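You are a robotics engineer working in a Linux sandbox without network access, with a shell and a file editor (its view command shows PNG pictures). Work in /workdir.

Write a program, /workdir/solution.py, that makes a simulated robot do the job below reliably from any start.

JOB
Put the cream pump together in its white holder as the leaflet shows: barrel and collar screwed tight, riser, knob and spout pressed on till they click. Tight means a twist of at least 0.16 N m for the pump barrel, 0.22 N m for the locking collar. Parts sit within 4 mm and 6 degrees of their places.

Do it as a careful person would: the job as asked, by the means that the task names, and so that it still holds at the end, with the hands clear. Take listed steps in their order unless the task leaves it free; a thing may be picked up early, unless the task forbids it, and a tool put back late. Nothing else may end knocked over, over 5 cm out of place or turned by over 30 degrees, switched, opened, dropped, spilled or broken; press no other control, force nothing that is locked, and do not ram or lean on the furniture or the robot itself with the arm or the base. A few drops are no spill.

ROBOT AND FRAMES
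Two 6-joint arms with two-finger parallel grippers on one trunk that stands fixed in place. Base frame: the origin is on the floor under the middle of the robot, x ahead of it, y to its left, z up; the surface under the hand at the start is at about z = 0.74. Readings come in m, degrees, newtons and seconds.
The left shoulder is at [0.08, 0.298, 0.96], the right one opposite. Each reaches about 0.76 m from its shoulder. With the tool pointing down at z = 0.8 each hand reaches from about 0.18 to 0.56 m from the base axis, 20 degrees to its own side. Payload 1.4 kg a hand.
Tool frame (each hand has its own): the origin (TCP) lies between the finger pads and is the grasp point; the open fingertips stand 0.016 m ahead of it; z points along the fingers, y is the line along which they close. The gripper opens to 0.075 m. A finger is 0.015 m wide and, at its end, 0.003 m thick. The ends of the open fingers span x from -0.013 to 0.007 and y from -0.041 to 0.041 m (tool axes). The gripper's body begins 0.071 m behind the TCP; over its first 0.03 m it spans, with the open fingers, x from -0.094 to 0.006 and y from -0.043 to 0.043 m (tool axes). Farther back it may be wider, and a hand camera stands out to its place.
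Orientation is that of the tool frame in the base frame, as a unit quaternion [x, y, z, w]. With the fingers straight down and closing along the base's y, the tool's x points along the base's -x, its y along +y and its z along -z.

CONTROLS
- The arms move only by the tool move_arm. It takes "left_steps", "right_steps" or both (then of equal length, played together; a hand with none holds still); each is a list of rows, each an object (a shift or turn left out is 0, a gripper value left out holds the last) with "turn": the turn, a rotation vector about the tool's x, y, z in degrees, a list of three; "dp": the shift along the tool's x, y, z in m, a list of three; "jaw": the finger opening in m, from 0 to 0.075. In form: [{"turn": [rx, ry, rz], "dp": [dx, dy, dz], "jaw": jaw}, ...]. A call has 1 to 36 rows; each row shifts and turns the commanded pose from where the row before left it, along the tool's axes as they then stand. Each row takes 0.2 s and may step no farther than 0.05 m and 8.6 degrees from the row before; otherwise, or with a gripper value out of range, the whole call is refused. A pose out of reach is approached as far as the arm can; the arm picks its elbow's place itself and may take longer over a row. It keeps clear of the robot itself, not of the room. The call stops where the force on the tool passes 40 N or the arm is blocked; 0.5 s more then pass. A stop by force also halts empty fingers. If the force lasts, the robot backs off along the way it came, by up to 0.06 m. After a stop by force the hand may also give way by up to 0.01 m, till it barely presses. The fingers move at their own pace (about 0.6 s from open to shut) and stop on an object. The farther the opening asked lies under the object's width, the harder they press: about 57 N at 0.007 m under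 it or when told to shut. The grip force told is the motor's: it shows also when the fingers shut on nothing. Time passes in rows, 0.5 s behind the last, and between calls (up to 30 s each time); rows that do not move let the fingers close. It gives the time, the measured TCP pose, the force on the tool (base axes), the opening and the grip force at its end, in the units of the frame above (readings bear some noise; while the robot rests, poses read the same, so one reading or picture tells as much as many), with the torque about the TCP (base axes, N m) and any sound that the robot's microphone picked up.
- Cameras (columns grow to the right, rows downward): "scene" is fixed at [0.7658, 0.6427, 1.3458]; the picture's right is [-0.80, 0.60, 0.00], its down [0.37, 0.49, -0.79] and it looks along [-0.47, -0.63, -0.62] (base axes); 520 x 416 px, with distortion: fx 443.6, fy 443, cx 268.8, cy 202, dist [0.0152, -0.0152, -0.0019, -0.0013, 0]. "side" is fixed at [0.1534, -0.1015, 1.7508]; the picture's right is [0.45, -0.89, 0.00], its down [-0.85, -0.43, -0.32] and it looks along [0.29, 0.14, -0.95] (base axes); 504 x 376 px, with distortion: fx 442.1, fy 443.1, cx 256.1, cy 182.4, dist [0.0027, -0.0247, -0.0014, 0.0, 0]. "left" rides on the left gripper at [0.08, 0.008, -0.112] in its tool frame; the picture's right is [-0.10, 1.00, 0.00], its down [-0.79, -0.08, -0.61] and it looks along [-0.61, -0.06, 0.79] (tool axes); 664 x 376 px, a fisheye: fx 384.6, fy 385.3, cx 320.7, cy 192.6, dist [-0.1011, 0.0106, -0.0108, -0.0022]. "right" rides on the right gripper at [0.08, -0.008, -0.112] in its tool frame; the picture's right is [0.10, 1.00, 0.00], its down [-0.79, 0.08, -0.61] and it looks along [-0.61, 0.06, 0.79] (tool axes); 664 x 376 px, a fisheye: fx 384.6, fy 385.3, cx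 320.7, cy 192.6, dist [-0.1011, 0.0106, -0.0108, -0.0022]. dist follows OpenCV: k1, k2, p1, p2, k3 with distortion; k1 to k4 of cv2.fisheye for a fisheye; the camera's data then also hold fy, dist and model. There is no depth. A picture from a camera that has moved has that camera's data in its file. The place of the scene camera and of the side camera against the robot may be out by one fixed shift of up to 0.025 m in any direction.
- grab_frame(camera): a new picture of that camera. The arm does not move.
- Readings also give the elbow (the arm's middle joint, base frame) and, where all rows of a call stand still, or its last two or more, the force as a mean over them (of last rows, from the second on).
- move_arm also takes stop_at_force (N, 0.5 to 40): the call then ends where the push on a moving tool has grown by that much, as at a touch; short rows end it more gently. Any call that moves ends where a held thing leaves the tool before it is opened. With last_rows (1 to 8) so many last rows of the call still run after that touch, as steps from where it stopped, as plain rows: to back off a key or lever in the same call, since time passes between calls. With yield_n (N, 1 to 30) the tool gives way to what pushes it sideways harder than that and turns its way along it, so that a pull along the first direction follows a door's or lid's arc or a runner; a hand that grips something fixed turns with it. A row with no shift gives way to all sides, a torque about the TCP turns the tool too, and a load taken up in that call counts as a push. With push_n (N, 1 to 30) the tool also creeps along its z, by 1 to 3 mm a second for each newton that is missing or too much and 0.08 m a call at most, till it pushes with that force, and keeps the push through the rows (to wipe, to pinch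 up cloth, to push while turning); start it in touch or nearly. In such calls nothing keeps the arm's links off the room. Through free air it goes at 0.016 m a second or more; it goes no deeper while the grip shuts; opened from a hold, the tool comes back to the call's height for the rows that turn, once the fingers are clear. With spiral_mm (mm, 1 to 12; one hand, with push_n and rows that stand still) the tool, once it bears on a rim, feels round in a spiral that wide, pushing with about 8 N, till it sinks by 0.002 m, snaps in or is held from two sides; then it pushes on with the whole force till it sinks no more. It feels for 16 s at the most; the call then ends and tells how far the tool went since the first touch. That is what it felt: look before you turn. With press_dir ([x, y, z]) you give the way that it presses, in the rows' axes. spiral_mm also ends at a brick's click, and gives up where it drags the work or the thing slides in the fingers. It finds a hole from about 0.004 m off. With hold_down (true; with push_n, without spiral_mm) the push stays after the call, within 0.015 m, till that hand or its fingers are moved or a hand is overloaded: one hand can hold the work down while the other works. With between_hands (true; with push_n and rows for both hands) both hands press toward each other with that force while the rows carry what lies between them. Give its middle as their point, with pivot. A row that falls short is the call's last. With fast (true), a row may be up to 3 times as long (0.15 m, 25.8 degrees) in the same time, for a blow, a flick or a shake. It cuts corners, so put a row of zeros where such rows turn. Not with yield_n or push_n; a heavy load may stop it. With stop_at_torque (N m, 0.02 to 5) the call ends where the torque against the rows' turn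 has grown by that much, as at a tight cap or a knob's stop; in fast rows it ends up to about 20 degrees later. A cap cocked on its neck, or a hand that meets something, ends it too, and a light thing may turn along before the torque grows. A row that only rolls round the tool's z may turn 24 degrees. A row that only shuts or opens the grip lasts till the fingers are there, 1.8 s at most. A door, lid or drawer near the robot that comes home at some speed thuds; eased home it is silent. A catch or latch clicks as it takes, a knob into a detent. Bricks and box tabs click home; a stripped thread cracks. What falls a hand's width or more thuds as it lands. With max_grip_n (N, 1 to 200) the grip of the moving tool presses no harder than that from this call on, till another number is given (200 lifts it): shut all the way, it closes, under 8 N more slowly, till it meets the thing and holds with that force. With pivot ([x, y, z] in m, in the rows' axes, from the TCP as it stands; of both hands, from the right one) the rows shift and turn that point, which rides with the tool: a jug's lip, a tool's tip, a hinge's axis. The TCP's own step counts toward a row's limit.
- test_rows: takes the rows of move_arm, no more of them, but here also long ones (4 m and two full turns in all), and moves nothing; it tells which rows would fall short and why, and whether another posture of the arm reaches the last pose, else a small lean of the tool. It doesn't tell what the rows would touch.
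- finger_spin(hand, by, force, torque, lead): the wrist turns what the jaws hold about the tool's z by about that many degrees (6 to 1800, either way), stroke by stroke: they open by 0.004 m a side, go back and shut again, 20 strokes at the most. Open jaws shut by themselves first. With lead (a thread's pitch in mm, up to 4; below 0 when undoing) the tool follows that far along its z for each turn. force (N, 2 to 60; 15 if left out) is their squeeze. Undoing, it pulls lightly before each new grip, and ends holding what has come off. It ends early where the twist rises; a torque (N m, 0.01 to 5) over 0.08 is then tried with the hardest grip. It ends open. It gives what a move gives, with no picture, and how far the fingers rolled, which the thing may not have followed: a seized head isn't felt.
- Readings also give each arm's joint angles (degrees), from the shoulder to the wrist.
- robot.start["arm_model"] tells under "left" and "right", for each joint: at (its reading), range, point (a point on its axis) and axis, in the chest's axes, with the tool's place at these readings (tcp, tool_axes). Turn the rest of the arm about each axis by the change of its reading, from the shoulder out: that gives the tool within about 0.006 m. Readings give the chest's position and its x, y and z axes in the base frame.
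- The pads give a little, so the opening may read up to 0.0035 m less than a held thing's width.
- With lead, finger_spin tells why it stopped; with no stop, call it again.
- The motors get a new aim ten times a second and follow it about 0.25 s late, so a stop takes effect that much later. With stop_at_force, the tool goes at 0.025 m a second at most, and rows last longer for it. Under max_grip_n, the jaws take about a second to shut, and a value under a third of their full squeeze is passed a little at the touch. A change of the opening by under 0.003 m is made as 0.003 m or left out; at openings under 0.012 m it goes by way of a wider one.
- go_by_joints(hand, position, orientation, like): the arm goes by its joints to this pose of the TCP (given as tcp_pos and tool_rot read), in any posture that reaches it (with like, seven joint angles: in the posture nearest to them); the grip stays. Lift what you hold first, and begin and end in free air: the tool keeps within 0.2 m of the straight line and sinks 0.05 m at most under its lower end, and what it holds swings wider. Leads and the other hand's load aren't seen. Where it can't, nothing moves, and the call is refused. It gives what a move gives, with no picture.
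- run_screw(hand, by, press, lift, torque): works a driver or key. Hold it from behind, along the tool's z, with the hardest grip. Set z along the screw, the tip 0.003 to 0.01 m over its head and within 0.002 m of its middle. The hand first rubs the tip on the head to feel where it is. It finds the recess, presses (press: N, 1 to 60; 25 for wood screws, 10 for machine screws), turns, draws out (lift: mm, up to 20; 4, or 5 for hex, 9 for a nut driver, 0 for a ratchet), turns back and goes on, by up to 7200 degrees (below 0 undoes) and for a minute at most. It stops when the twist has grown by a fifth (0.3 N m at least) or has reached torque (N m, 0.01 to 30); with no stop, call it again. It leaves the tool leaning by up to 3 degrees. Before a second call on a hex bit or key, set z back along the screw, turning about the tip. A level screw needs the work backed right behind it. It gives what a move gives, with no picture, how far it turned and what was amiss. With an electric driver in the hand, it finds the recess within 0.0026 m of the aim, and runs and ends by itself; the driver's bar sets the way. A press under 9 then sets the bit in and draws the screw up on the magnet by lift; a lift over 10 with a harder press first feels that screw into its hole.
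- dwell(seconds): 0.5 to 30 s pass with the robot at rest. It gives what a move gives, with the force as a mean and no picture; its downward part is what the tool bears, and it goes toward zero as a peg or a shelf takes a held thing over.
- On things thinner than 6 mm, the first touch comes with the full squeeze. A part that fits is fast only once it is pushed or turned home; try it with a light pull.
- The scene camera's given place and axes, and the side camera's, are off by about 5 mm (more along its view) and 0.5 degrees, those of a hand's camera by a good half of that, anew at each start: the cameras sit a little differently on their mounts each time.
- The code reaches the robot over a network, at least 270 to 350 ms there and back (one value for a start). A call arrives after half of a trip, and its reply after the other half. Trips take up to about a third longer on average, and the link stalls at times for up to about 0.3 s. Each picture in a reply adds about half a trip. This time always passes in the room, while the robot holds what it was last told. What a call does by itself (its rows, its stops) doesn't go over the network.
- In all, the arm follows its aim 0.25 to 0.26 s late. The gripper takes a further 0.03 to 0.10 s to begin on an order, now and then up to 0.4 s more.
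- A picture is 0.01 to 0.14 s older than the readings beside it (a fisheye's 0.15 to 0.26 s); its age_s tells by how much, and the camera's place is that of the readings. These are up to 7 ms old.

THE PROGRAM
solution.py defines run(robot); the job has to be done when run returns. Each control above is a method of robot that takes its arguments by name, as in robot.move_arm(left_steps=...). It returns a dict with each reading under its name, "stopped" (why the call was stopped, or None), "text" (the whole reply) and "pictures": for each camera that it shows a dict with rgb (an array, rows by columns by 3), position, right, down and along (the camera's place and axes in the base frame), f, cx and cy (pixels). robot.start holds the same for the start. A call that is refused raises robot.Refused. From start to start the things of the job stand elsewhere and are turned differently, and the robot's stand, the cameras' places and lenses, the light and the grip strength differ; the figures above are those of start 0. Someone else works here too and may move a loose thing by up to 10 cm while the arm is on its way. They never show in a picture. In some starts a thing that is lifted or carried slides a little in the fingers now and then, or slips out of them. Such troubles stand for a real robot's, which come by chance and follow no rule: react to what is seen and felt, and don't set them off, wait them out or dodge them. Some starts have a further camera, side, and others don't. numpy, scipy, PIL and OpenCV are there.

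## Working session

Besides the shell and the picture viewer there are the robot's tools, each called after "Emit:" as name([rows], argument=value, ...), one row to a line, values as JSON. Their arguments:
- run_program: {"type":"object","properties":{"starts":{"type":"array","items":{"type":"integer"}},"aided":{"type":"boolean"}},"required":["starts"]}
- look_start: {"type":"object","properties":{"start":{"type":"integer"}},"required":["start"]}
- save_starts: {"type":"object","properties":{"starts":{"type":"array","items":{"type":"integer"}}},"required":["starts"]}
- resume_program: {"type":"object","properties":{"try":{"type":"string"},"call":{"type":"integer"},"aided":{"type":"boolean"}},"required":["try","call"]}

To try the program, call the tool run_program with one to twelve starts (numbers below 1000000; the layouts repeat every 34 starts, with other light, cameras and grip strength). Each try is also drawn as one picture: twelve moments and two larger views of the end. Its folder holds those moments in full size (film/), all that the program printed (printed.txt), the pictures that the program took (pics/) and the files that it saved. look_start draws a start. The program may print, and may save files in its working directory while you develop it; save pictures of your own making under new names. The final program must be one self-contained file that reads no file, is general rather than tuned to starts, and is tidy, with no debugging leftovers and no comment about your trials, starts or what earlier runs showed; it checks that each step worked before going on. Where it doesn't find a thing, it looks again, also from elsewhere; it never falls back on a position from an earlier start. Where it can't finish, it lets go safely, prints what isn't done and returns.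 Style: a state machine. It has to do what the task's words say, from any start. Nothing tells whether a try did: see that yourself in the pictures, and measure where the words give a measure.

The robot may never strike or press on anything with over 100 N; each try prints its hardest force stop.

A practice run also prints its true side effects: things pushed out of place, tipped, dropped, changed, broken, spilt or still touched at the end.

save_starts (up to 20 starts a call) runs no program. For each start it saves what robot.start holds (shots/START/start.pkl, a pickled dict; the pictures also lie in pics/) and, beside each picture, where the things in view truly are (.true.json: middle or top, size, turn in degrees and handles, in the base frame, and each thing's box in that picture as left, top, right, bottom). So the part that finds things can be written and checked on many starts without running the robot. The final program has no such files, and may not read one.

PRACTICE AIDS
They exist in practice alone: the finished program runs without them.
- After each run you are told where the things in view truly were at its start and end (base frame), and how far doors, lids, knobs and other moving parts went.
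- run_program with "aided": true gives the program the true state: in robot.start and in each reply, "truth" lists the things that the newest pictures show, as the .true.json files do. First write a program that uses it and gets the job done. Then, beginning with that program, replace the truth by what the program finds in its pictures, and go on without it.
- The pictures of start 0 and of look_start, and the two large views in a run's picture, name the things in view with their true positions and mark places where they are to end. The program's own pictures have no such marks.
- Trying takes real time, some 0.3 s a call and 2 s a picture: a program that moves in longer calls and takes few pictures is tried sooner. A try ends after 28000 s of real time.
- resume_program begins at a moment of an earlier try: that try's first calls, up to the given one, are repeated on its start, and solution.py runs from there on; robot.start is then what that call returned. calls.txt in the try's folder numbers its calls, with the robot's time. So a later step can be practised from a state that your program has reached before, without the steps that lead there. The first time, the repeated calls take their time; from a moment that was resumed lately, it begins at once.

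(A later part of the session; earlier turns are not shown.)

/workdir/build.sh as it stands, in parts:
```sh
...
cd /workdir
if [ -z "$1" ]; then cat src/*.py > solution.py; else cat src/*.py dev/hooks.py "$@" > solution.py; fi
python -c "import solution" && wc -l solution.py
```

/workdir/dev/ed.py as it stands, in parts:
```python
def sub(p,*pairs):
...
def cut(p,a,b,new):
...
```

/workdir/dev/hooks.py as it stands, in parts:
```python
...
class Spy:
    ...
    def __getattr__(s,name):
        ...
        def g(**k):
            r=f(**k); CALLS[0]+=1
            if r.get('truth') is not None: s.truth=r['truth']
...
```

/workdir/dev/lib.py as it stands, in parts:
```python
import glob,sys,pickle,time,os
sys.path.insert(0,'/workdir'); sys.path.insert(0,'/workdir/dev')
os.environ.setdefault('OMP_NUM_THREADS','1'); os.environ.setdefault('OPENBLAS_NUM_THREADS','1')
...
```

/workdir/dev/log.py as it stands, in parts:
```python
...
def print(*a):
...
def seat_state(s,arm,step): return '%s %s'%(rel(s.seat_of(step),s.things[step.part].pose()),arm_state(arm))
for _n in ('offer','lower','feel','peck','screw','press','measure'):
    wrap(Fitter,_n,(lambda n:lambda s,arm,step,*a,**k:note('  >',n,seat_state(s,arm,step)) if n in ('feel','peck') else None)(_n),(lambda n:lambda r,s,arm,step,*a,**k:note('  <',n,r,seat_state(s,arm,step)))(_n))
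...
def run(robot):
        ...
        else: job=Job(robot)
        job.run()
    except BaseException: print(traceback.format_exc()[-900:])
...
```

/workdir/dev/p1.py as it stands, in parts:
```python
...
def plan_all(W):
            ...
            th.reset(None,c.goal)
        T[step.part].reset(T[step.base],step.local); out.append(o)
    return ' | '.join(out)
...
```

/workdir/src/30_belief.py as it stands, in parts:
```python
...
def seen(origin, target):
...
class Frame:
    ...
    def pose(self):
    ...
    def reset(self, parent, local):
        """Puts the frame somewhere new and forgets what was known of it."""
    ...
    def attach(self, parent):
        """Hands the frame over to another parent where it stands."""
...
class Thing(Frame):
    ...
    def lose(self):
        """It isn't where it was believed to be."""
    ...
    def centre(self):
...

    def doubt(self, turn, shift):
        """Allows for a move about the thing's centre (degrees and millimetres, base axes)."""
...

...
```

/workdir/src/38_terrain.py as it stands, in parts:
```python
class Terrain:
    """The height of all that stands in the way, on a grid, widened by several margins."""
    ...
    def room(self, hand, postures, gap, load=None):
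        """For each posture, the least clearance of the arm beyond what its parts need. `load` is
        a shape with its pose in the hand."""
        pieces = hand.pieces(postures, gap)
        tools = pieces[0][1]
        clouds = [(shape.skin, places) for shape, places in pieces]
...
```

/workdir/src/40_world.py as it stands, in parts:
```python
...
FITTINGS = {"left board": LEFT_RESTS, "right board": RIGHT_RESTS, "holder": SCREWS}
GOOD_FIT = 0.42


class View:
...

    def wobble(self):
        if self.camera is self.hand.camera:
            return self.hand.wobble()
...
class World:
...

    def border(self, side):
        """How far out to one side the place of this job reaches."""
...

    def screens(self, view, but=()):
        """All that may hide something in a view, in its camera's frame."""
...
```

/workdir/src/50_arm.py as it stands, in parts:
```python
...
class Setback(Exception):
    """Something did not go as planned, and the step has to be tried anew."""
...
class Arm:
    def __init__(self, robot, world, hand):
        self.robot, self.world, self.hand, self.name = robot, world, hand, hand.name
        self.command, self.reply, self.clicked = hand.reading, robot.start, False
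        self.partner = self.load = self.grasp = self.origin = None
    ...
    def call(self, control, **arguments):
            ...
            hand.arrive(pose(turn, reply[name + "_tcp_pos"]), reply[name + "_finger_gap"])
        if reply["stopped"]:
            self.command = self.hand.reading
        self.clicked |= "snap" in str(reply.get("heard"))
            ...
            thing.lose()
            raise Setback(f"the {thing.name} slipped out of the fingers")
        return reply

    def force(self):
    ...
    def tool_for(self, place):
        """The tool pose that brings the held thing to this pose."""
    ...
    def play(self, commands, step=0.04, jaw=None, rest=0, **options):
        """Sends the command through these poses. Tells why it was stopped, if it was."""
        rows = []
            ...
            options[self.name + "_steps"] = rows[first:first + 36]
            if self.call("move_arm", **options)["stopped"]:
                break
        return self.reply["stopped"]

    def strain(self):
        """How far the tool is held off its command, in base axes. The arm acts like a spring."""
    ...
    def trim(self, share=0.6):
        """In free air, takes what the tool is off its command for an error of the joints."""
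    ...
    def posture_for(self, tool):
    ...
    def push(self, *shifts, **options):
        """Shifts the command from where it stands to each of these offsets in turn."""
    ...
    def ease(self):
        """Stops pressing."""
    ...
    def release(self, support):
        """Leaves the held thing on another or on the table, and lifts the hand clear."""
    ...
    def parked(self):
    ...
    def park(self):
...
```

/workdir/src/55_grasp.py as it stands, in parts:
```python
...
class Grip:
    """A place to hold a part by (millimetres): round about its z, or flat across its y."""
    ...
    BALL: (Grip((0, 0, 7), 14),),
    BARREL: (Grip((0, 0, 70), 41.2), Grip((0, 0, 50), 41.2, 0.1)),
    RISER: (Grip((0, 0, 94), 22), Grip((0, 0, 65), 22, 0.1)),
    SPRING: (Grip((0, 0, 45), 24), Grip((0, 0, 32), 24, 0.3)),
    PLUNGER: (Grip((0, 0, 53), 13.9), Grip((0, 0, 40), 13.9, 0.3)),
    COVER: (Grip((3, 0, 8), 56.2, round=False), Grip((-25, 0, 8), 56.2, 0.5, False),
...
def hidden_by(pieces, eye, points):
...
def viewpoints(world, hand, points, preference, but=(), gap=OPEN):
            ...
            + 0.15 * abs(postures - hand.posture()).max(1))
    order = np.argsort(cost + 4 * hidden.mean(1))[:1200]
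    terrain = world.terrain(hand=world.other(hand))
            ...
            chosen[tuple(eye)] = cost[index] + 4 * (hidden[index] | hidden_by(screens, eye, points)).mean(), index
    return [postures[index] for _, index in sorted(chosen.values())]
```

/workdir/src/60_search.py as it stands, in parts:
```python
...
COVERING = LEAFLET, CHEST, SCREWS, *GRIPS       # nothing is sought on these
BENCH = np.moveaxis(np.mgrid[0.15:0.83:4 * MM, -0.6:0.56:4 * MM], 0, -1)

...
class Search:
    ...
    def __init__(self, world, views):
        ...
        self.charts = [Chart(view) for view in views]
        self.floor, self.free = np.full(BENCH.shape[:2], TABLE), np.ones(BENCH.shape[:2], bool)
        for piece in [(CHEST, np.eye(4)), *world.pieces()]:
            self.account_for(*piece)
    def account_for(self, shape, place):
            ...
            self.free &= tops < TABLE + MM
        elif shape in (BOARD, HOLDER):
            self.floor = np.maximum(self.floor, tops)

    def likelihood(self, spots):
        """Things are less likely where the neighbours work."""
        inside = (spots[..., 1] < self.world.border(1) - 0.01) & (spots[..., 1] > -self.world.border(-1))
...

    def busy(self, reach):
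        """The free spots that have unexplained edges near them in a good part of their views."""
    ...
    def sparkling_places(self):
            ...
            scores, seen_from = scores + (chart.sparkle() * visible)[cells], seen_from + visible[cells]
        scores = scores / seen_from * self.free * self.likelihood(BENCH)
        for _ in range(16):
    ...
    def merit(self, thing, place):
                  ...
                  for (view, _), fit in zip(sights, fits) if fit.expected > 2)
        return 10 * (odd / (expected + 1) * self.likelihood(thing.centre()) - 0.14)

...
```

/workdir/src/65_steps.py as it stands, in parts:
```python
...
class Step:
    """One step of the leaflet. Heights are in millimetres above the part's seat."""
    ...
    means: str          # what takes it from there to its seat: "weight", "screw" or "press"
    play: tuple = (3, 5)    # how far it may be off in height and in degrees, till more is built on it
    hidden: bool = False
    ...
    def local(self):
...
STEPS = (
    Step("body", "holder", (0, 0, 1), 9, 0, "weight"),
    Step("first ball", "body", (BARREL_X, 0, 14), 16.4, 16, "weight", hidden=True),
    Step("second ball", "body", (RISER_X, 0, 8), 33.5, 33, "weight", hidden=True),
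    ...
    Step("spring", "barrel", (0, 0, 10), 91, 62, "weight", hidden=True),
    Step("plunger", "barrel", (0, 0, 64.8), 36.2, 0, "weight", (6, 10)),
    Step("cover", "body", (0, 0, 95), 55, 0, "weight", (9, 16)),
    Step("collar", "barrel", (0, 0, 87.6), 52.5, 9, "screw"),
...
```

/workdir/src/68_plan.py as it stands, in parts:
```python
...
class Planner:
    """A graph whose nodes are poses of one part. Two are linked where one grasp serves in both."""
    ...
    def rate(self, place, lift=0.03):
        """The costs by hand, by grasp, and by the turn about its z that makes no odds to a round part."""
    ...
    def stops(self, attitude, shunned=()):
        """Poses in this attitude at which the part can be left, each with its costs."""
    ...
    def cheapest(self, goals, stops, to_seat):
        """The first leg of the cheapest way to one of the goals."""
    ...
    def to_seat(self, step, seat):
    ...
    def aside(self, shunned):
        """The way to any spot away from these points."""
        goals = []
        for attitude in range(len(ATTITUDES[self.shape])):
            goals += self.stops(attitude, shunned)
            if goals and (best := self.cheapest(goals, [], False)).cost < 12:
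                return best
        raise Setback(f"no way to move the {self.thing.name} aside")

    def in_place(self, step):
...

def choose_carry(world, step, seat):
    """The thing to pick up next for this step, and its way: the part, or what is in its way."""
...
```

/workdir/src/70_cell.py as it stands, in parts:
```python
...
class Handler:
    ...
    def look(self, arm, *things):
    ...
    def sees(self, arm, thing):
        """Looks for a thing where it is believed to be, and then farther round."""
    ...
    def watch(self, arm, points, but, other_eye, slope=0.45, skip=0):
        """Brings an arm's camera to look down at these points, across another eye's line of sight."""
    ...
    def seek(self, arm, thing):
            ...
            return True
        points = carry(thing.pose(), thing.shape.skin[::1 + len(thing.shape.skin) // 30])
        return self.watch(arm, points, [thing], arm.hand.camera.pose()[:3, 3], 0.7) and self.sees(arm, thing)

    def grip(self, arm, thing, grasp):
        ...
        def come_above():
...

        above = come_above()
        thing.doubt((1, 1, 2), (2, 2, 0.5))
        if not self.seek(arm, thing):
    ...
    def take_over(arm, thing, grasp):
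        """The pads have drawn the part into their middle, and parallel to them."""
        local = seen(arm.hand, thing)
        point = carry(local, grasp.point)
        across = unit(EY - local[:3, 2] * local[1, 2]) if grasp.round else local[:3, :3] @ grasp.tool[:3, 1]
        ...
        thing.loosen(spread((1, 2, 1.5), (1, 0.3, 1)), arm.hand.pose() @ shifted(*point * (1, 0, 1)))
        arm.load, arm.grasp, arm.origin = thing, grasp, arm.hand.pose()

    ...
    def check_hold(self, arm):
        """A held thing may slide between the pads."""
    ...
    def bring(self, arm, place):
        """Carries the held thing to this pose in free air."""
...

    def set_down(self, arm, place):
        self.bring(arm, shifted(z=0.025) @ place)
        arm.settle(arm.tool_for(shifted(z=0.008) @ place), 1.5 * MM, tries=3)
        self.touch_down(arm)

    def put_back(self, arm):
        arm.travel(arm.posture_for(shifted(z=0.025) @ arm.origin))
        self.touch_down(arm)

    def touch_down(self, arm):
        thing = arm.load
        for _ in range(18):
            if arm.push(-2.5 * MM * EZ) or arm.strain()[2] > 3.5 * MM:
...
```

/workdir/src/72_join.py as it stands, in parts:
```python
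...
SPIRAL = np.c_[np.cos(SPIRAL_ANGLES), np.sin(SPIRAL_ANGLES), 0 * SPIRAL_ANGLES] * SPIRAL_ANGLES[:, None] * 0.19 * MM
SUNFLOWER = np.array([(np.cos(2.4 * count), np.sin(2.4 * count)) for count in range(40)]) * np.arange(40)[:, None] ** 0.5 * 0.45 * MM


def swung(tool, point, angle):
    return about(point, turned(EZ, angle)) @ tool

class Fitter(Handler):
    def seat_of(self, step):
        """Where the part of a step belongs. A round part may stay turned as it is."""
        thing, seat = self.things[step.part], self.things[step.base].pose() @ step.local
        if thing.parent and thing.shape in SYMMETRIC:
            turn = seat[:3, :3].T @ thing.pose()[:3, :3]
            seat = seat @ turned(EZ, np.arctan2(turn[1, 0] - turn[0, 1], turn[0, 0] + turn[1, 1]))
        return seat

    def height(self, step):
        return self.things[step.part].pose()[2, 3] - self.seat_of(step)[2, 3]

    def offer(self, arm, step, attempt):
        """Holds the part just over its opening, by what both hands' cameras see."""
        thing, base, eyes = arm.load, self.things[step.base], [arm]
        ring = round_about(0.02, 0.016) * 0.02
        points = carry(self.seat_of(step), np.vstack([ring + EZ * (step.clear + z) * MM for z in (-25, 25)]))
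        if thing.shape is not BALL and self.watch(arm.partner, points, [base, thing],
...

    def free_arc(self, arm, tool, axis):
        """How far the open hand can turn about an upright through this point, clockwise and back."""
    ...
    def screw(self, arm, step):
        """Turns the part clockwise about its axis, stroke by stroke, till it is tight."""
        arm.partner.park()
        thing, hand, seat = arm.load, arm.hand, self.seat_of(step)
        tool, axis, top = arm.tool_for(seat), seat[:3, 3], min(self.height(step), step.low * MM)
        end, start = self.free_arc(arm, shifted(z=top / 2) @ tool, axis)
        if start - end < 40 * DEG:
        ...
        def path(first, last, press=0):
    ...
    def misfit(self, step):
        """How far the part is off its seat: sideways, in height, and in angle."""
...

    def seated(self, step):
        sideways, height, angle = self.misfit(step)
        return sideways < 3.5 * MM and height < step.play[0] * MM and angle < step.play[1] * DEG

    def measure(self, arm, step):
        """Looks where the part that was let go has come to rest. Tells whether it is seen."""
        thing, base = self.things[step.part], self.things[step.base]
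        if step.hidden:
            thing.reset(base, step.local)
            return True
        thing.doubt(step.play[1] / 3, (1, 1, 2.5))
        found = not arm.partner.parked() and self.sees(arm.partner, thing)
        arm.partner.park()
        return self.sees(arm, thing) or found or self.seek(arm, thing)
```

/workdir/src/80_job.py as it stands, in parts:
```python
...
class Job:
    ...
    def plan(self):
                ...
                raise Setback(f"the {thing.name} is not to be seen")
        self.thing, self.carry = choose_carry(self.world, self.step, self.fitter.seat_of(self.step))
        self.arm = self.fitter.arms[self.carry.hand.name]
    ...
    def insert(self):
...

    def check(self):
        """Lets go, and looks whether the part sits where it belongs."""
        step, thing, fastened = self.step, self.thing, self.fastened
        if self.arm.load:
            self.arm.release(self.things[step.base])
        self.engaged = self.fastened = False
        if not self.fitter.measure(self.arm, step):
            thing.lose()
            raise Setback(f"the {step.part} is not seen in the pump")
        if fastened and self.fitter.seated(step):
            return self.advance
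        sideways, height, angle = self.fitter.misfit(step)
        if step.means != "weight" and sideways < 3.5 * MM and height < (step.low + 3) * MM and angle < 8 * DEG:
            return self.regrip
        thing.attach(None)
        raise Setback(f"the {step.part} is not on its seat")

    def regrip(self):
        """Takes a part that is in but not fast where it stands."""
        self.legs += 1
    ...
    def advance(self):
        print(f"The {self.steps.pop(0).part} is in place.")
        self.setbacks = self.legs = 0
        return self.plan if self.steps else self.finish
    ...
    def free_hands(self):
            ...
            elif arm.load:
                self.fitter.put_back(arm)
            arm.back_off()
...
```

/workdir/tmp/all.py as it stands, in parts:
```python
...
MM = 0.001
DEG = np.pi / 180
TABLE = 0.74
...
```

```bash
cd /workdir && cat > tmp/e1.py <<'EOF'
import sys; sys.path.insert(0,'/workdir/dev')
from ed import *
cut('src/40_world.py','    def border(self','    def screens','''    def middle(self):
        """The y of the middle of this job's place. Others work to both sides of it."""
        return self.things["holder"].pose()[1, 3]

    def terrain(self, but=(), hand=None):
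        """What is in the way: the things, the surroundings and perhaps one hand with its arm."""
        neighbours = [(NEIGHBOUR, shifted(y=self.middle() + side * (WORKPLACE + 0.21))) for side in (-1, 1)]
        return Terrain([(CHEST, np.eye(4)), (NECK, np.eye(4)), *neighbours, *self.pieces(but),
                        *(hand.pieces() if hand else ())])

''')
sub('src/40_world.py',("GOOD_FIT = 0.42\n","GOOD_FIT = 0.42\nWORKPLACE = 0.51    # how far the parts may lie to either side of the holder\n"))
cut('src/60_search.py','    def likelihood','    def busy','')
sub('src/60_search.py',
 (" * self.free * self.likelihood(BENCH)"," * self.free"),
 ("(odd / (expected + 1) * self.likelihood(thing.centre()) - 0.14)","(odd / (expected + 1) - 0.14)"),
 ("        self.floor, self.free = np.full(BENCH.shape[:2], TABLE), np.ones(BENCH.shape[:2], bool)\n","        self.floor, self.free = np.full(BENCH.shape[:2], TABLE), np.ones(BENCH.shape[:2], bool)\n"),
 ("""        elif shape in (BOARD, HOLDER):
            self.floor = np.maximum(self.floor, tops)
""","""        elif shape in (BOARD, HOLDER):
            self.floor = np.maximum(self.floor, tops)
        if shape is HOLDER:
            self.free &= abs(BENCH[..., 1] - place[1, 3]) < WORKPLACE
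"""),
 ("-0.6:0.56:4 * MM","-0.66:0.6:4 * MM"))
sub('src/50_arm.py',
 ("self.command, self.reply, self.clicked = hand.reading, robot.start, False","self.command, self.reply = hand.reading, robot.start\n        self.halted = self.clicked = False"),
 ("""        if reply["stopped"]:
            self.command""","""        self.halted = bool(reply["stopped"]) or "out of reach" in reply["text"]
        if self.halted:
            self.command"""),
 ("""            raise Setback(f"the {thing.name} slipped out of the fingers")
        return reply
""","""            raise Setback(f"the {thing.name} slipped out of the fingers")
"""),
 ("Tells why it was stopped, if it was.","Tells whether it was halted on the way."),
 ("""            if self.call("move_arm", **options)["stopped"]:
                break
        return self.reply["stopped"]""","""            self.call("move_arm", **options)
            if self.halted:
                break
        return self.halted"""))
cut('src/55_grasp.py',"    order = np.argsort(cost + 4","    return [postures[index]",'''    order, chosen = np.argsort(cost + 4 * hidden.mean(1)), {}
    other, terrain = world.other(hand).pieces(), world.terrain()
    other_arm, screens = Terrain(other), other + world.pieces(but)
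    for group in np.array_split(order, 1 + len(order) // 1000):
        if len(chosen) < 60:
            group = group[other_arm.room(hand, postures[group], gap) > 18 * MM]
            for index in group[terrain.room(hand, postures[group], gap) > 8 * MM]:
                eye = cameras[index, :3, 3]
                if tuple(eye) not in chosen and len(chosen) < 60:
                    unseen = hidden[index] | hidden_by(screens, eye, points)
                    chosen[tuple(eye)] = cost[index] + 4 * unseen.mean(), index
''')
sub('src/38_terrain.py',("""        pieces = hand.pieces(postures, gap)
""","""        if not len(postures):
            return np.zeros(0)
        pieces = hand.pieces(postures, gap)
"""))
cut('src/65_steps.py',"    play: tuple","    hidden",'''    play: tuple = (0.15, 0.2, 0.7)      # on its seat: degrees, millimetres sideways and in height
''')
sub('src/65_steps.py',('9, 0, "weight"),\n    Step("first','9, 0, "weight", (0.5, 0.6, 0.4)),\n    Step("first'),("(6, 10))","(2, 1, 2))"),("(9, 16))","(5.5, 1, 3))"))
cut('src/70_cell.py',"    def set_down",None,'''    def set_down(self, arm, place):
        thing = arm.load
        self.bring(arm, shifted(z=0.025) @ place)
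        arm.settle(arm.tool_for(shifted(z=0.008) @ place), 1.5 * MM, tries=3)
        for _ in range(12):
            if (arm.push(-2 * MM * EZ, step=1.1 * MM) or arm.strain()[2] > 3.5 * MM
                    or thing.centre()[2] < carry(place, thing.shape.centre)[2] - 1.5 * MM):
                break
        arm.release(None)
        thing.doubt(2, 1.5)
        self.sees(arm, thing)
''')
sub('src/70_cell.py',
 ("arm.load, arm.grasp, arm.origin = thing, grasp, arm.hand.pose()","arm.load, arm.grasp, arm.origin = thing, grasp, origin"),
 ("        local = seen(arm.hand, thing)\n","        local, origin = seen(arm.hand, thing), thing.pose()\n"),
 ("        above = come_above()\n","        arm.partner.park()\n        above = come_above()\n"),
 ("""        points = carry(thing.pose(), thing.shape.skin[::1 + len(thing.shape.skin) // 30])
        return self.watch(arm, points, [thing],""","""        return self.watch(arm, thing.landmarks(), [thing],"""))
sub('src/30_belief.py',("    def doubt(self, turn, shift):",'''    def landmarks(self):
        return carry(self.pose(), self.shape.skin[::1 + len(self.shape.skin) // 30])

    def doubt(self, turn, shift):'''),
 ("    def wobble(self):\n        \"\"\"A small move",'''    def height_doubt(self):
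        return np.sqrt(np.diag(self.belief.covariance)[self.part][5])

    def wobble(self):
        """A small move'''))
cut('src/72_join.py',"SUNFLOWER =","def swung",'''NEARBY = np.mgrid[-16:17, -16:17, 0:1].reshape(3, -1).T * 0.25 * MM


''')
sub('src/72_join.py',("class Fitter(Handler):\n",'''class Fitter(Handler):
    def __init__(self, robot):
        super().__init__(robot)
        self.built = []

    def suppose_seated(self, step, least=(0, 0, 0)):
        """Takes a part to be on its seat to within its play, or to within `least` if that is more."""
        thing, (turn, sideways, height) = self.things[step.part], np.maximum(step.play, least)
        thing.reset(self.things[step.base], step.local)
        thing.doubt((turn, turn, min(turn, 1)), (sideways, sideways, height))

    def refresh(self):
        """Any work on the pump may shift its parts within their play."""
        for step in self.built:
            self.suppose_seated(step)

'''))
cut('src/72_join.py',"    def height(self","    def free_arc",'''    def offset(self, step):
        """Where the part is, from its seat."""
        return carry(inverse(self.seat_of(step)), self.things[step.part].pose()[:3, 3])

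    def height(self, step):
        return self.offset(step)[2]

    def offer(self, arm, step, attempt):
        """Holds the part just over its opening, while the other hand's camera looks on."""
        ring = round_about(0.02, 0.016) * 0.02
        points = carry(self.seat_of(step), np.vstack([ring + EZ * (step.clear + z) * MM for z in (-25, 25)]))
        if arm.load.shape is not BALL:
            self.watch(arm.partner, points, [self.things[step.base], arm.load],
                       arm.hand.camera.pose()[:3, 3], skip=8 * attempt)
        self.compare(arm, step)
        self.align(arm, step, (step.clear + 4) * MM)

    def compare(self, arm, step):
        """Looks at the held part and its base. Tells by how much the belief was off."""
        before = self.offset(step)
        for eye in (arm,) if arm.partner.parked() else (arm, arm.partner):
            self.look(eye, self.things[step.base], arm.load)
        return length((self.offset(step) - before)[:2])

    def align(self, arm, step, height):
        """Brings the part to this height over its seat, by sight."""
        def settle():
            arm.settle(arm.tool_for(self.seat_of(step) @ shifted(z=height)), point=arm.load.local[:3, 3], tries=3)

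        for _ in range(3):
            settle()
            if self.compare(arm, step) < 0.7 * MM:
                break
        settle()

    def withdraw(self, arm, step):
        arm.ease()
        arm.push(EZ * ((step.clear + 15) * MM - self.height(step)), step=8 * MM)
        arm.trim()
        self.check_hold(arm)

    def lower(self, arm, step):
        """Lowers the part, and feels for the opening wherever it is caught on a rim."""
        searches = 0
        for _ in range(50):
            left = self.height(step) - step.low * MM
            depth = min(6 * MM, max(left, 0) + 3 * MM)
            if arm.push(EZ * (arm.strain()[2] - depth), step=3 * MM):
                break
            if self.height(step) < (step.low + 3) * MM:
                if depth < 6 * MM or arm.strain()[2] > 3 * MM:
                    return True
            elif arm.strain()[2] > 4 * MM:
                searches += 1
                if searches > 4 or not (self.feel if step.base == "holder" else self.peck)(arm, step):
                    break
        return False

    def feel(self, arm, step):
        """Slides the part over the rim in a spiral, pressing lightly, till it sinks."""
        rim = self.height(step)
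        offset = (self.seat_of(step) - arm.load.pose())[:3, 3] * (1, 1, 0)
        middle = shifted(*(arm.strain() + offset - 3.2 * MM * EZ)) @ arm.command
        for piece in np.array_split(SPIRAL, 8):
            if arm.play([shifted(*shift) @ middle for shift in piece]):
                return False
            if self.height(step) < rim - 1.8 * MM:
                arm.push(arm.strain() * (1, 1, 0))
                return True
        return False

    def peck(self, arm, step):
        """Takes a new look, and then sets the part down on the likeliest spot of the rim that is
        left, till it sinks. Sliding would rock the pump."""
        touch = arm.load.pose()[:3, 3] - arm.hand.pose()[:3, 3] + arm.hand.reading[:3, 3]
        arm.push(EZ * (arm.strain()[2] + 5 * MM))
        self.align(arm, step, self.height(step))
        now = arm.load.pose()[:3, 3] - arm.hand.pose()[:3, 3] + arm.hand.reading[:3, 3]
        rim = self.height(step) + touch[2] - now[2]
        odds, bias = np.exp(-0.5 * (length(NEARBY) / (1.5 * MM)) ** 2), 0
        for _ in range(24):
            aim = NEARBY[odds.argmax()]
            place = self.seat_of(step) @ shifted(*(aim - bias + rim * EZ))
            over = arm.hand.reading_at(arm.posture_for(arm.tool_for(place)))
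            lifted = shifted(z=over[2, 3] + 5 * MM - arm.command[2, 3]) @ arm.command
            if arm.play([lifted] + [shifted(z=rise * MM) @ over for rise in (5, 2, -1, -3, -5)]):
                return False
            if self.height(step) < rim - 1.5 * MM:
                return True
            landed = self.offset(step) * (1, 1, 0)
            odds *= 1 - 0.8 * np.exp(-0.5 * (length(NEARBY - landed) / (0.8 * MM)) ** 2)
            bias += 0.3 * (landed - aim)
        return False

''')
sub('src/72_join.py',
 ("""        touch = arm.load.pose()[:3, 3] - arm.hand.pose()[:3, 3] + arm.hand.reading[:3, 3]
""","""        touch = arm.hand.reading[2, 3]
"""),
 ("""        now = arm.load.pose()[:3, 3] - arm.hand.pose()[:3, 3] + arm.hand.reading[:3, 3]
        rim = self.height(step) + touch[2] - now[2]
""","""        rim = self.height(step) + touch - arm.hand.reading[2, 3]
"""),
 ("""        thing, hand, seat = arm.load, arm.hand, self.seat_of(step)
""","""        thing, hand, seat = arm.load, arm.hand, self.seat_of(step)
        self.refresh()
"""))
cut('src/72_join.py',"    def seated(self",None,'''    def seated(self, step):
        (sideways, height, angle), (turn, _, rise) = self.misfit(step), step.play
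        return sideways < 3.5 * MM and height < 3 * max(rise, 1) * MM and angle < max(3 * turn, 5) * DEG

    def measure(self, arm, step):
        """Looks from one side after another where the part that was let go has come to rest, till
        it is seen on its seat. Tells whether it is seen at all."""
        thing, base = self.things[step.part], self.things[step.base]
        self.refresh()
        self.suppose_seated(step)
        if step.hidden:
            arm.partner.park()
            return self.peers_in(arm, step)
        points, found = thing.landmarks(), None
        for attempt in range(arm.partner.parked(), 4):
            self.suppose_seated(step, (1.5, 1, 3.5))
            if attempt:
                arm.partner.park()
                self.watch(arm, points, [thing], arm.hand.camera.pose()[:3, 3], skip=3 * attempt - 3)
            _, fit = self.look(arm if attempt else arm.partner, base, thing)
            if fit.share > GOOD_FIT and thing.height_doubt() < 1.5 * MM:
                found = thing.local
                if self.seated(step):
                    return True
        if found is not None:
            thing.local = found
        return found is not None

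    def peers_in(self, arm, step):
        thing = self.things[step.part]
        points = thing.landmarks()
        self.watch(arm, points[points[:, 2] > thing.centre()[2]], [thing], arm.hand.camera.pose()[:3, 3], 1.5)
        self.look(arm, self.things[step.base], thing)
        return True
''')
cut('src/80_job.py',"    def check(self","    def regrip",'''    def check(self):
        """Lets go, and looks whether the part sits where it belongs."""
        step, thing, fastened = self.step, self.thing, self.fastened
        if self.arm.load:
            self.arm.release(self.things[step.base])
        in_sight = self.fitter.measure(self.arm, step)
        self.engaged = self.fastened = False
        felt = fastened and step.means != "weight"
        if fastened and self.fitter.seated(step) if in_sight else felt:
            return self.advance
        sideways, height, angle = self.fitter.misfit(step)
        if not in_sight:
            thing.lose()
        elif felt or step.means != "weight" and sideways < 3.5 * MM and angle < 8 * DEG:
            return self.regrip
        thing.attach(None)
        raise Setback(f"the {step.part} is not on its seat")

''')
sub('src/80_job.py',
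 ("""        print(f"The {self.steps.pop(0).part} is in place.")
""","""        print(f"The {self.step.part} is in place.")
        self.fitter.built.append(self.steps.pop(0))
"""),
 ("        self.thing, self.carry = choose_carry","        self.fitter.refresh()\n        self.thing, self.carry = choose_carry"),
 ("self.fitter.put_back(arm)","self.fitter.set_down(arm, arm.origin)"))
sub('dev/log.py',("for _n in ('offer',","for _n in ('align','offer',"),
 ("        job.run()","        job.PATIENCE=3; job.run()"))
sub('dev/hooks.py',("            r=f(**k); CALLS[0]+=1","            if CALLS[0]>1500: raise KeyboardInterrupt\n            r=f(**k); CALLS[0]+=1"))
EOF
python tmp/e1.py && ./build.sh dev/log.py && cd dev && python - <<'EOF'
from ed import *
sub('dev/p1.py',("T[step.part].reset(T[step.base],step.local)","T[step.part].reset(T[step.base],step.local)"))
EOF
time python s4.py 5,8,11,24 && python p1.py 8,11,24
```

```text
2508 solution.py
5 54s leaf -92 hold -90 rise 6/1 spou 5/2/0 body 2/7/0 cove 3/0/-0 coll 4/0 knob 7/2 barr 3/90 spri 4/0 plun 3/0 firs 2/0[ 3. -0.] seco NONE[-0.  -0.2]
8 64s leaf -87 hold -90 rise 4/1 spou 3/1/-0 body 6/0/-0 cove 2/9/-0 coll 3/6 knob 3/2 barr 5/95 spri 2/0 plun 4/97 firs 3/0[2.5 1.6] seco 2/0[ 1.6 -0.4]
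11 57s leaf -88 hold -90 rise 5/0 spou 5/1/-0 body 3/0/0 cove 6/7/1 coll 4/0 knob 5/0 barr 3/90 spri 3/0 plun 3/96 firs 4/0[1.2 0.7] seco 0/0[ 0.7 -0.3]
24 57s leaf -97 hold -90 rise 6/0 spou 6/1/-0 body 1/6/-1 cove 8/0/-0 coll 4/0 knob 5/0 barr 3/90 spri 2/90 plun 8/92 firs 4/0[1.7 1.5] seco 2/0[ 1.4 -0.5]
8 16s body [second ball]r1.3:10>10 l2.0:20>20 | firs l4.1:30>30 | seco r1.1:0>0 | barr l6.5:15>20 l3.7:30>60 | rise r1.0:10>10 | spri r1.0:20>20 | plun NONE(no way to bring the plunger 0,639) | cove r2.9:13>10 | coll r2.7:15>20 | knob r1.2:20>20 | spou r1.1:19>20
11 19s body [first ball]r1.0:0>0 l2.7:30>29 | firs r1.2:0>1 | seco l2.6:10>9 | barr r4.4:30>61 | rise r1.0:10>11 | spri l1.7:20>21 | plun NONE(no way to bring the plunger 0,624) | cove [spout]r0.7:1>0 r6.8:14>20 r1.9:10>10 | coll r2.7:10>11 | knob r1.7:30>31 | spou r1.0:10>11
24 16s body [plunger]r6.5:45>50 l1.6:4>9 | firs l1.3:0>1 | seco l1.5:0>1 | barr l6.7:18>10 l3.4:40>50 | rise r0.9:10>11 | spri l2.8:40>51 | plun r1.1:20>21 | cove r5.6:0>0 r2.1:10>10 | coll l4.9:0>1 | knob r1.0:20>21 | spou r1.1:9>11
real	3m55.052s
user	3m48.956s
sys	0m0.677s
```

```bash
cd /workdir && cat > tmp/e2.py <<'EOF'
import sys; sys.path.insert(0,'/workdir/dev')
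from ed import *
sub('src/55_grasp.py',
 ("Grip((0, 0, 50), 41.2, 0.1)),","Grip((0, 0, 50), 41.2, 0.1), Grip((0, 0, 25), 41.2, 1.5)),"),
 ("Grip((0, 0, 65), 22, 0.1)),","Grip((0, 0, 65), 22, 0.1), Grip((0, 0, 35), 22, 1.5)),"),
 ("Grip((0, 0, 32), 24, 0.3)),","Grip((0, 0, 32), 24, 0.3), Grip((0, 0, 14), 24, 1.5)),"),
 ("Grip((0, 0, 40), 13.9, 0.3)),","Grip((0, 0, 40), 13.9, 0.3), Grip((0, 0, 7), 25.6, 1.5)),"))
sub('src/68_plan.py',("""        for attitude in range(len(ATTITUDES[self.shape])):
            goals += self.stops(attitude, shunned)
            if goals and (best := self.cheapest(goals, [], False)).cost < 12:
                return best
        raise Setback(f"no way to move the {self.thing.name} aside")
""","""        for attitude in range(len(ATTITUDES[self.shape])) if np.isfinite(self.start).any() else ():
            goals += self.stops(attitude, shunned)
            if goals and (best := self.cheapest(goals, [], False)).cost < 12:
                return best
        return None
"""))
cut('src/68_plan.py',"def choose_carry",None,'''def on_holder(world, thing):
    points = carry(seen(world.things["holder"], thing), thing.shape.skin)
    return (abs(points[:, :2]) < (0.064, 0.035)).all(1).any()


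def boxed_in(world, thing):
    """Whether the pump will stand in the way of picking this part up when its turn comes."""
    places = {"holder": world.things["holder"].pose()}
    if length(thing.centre() - places["holder"][:3, 3]) > 0.2:
        return False
    for step in itertools.takewhile(lambda step: step.part != thing.name, STEPS):
        places[step.part] = places[step.base] @ step.local
    planner = Planner(world, thing, world.loose())
    planner.terrain = Terrain([(SHAPES[name], place) for name, place in places.items()], planner.terrain)
    return planner.rate(thing.pose()).min() > max(planner.start.min() + 1.5, 4)


def choose_carry(world, step, seat):
    """The thing to pick up next for this step, and its way: the part, or what is in its way."""
    part = world.things[step.part]
    others = [thing for thing in world.loose() if thing.known and thing is not part]
    shunned = [world.things["holder"].centre(), part.centre()]
    for thing in others:
        if on_holder(world, thing) or boxed_in(world, thing):
            if way := Planner(world, thing).aside(shunned):
                return thing, way
    direct = Planner(world, part).to_seat(step, seat)
    if direct.cost > 16:
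        for thing in sorted(others, key=lambda thing: length(shunned - thing.centre()).min())[:4]:
            if Planner(world, part, [thing]).to_seat(step, seat).cost < direct.cost - 4:
                if way := Planner(world, thing).aside(shunned):
                    return thing, way
    if direct.cost == np.inf or any(on_holder(world, thing) for thing in others):
        raise Setback(f"no way to bring the {step.part}")
    return part, direct
''')
EOF
python tmp/e2.py && ./build.sh dev/log.py && cd dev && python p1.py 8,11,24,0 2>&1 | tail; ls ../tmp/det*; python p2.py 11:cover 5:'first ball'; python -c "
from lib import *
print([ (t['name'],t['centre']) for t in load(5) if 'ball' in t['name'] or 'board' in t['name']])"
```

```text
2527 solution.py
11 32s body [first ball]r1.0:0>0 l2.7:30>29 | firs r1.2:0>1 | seco l2.6:10>9 | barr r4.4:30>61 | rise r1.0:10>11 | spri l1.7:20>21 | plun r10.0:22>16 l3.9:37>59 | cove [spout]r0.7:1>0 r6.8:14>20 r1.9:10>10 | coll r2.7:10>11 | knob r1.7:30>31 | spou r1.0:10>11
24 35s body [plunger]r6.5:45>50 l1.6:4>9 | firs l1.3:0>1 | seco l1.5:0>1 | barr l6.7:18>10 l3.4:40>50 | rise r0.9:10>11 | spri l2.8:40>51 | plun r1.1:20>21 | cove r5.6:0>0 r2.1:10>10 | coll l4.9:0>1 | knob r1.0:20>21 | spou r1.1:9>11
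Traceback (most recent call last):
  File "/workdir/dev/p1.py", line 19, in <module>
    W,views=cached(s); W.belief.dismiss(len(views)); t0=time.time(); r=plan_all(W); print(s,'%.0fs'%(time.time()-t0),r)
            ~~~~~~^^^
  File "/workdir/dev/s4.py", line 15, in cached
    def cached(s): return U(open(f'/workdir/tmp/det{s}.pkl','rb')).load()
                            ~~~~^^^^^^^^^^^^^^^^^^^^^^^^^^^^^^^^^
FileNotFoundError: [Errno 2] No such file or directory: '/workdir/tmp/det0.pkl'
../tmp/det1.pkl
../tmp/det10.pkl
../tmp/det11.pkl
../tmp/det14.pkl
../tmp/det18.pkl
../tmp/det21.pkl
../tmp/det24.pkl
../tmp/det3.pkl
../tmp/det31.pkl
../tmp/det5.pkl
../tmp/det7.pkl
../tmp/det8.pkl
[('drying board', [0.321, -0.384, 0.76]), ('drying board', [0.348, 0.145, 0.752]), ('valve ball', [0.344, 0.016, 0.747]), ('valve ball', [0.49, 0.073, 0.747])]Traceback (most recent call last):
  File "/workdir/dev/p2.py", line 8, in <module>
    print(s,n,th.centre(),th.pose()[:3,2],'lowest',carry(th.pose(),th.shape.skin)[:,2].min(),'borders',W.border(1),W.border(-1))
                                                                                                       ^^^^^^^^
AttributeError: 'World' object has no attribute 'border'
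```

```bash
cd /workdir && ls && wc -l src/* && cat build.sh
```

```text
build.sh
dev
kin.py
pics
runs
shots
solution.py
src
start0
tmp
truth.py
up.py
   105 src/00_head.py
   205 src/10_shapes.py
    55 src/15_models.py
   136 src/20_camera.py
    69 src/25_fit.py
   215 src/30_belief.py
    98 src/35_hand.py
    74 src/38_terrain.py
   112 src/40_world.py
   195 src/50_arm.py
   119 src/55_grasp.py
   332 src/60_search.py
    32 src/65_steps.py
   145 src/68_plan.py
   145 src/70_cell.py
   233 src/72_join.py
   148 src/80_job.py
  2418 total
#!/bin/sh
# ./build.sh -> final ; ./build.sh dev/x.py -> with hooks and that run()
cd /workdir
if [ -z "$1" ]; then cat src/*.py > solution.py; else cat src/*.py dev/hooks.py "$@" > solution.py; fi
python -c "import solution" && wc -l solution.py
```

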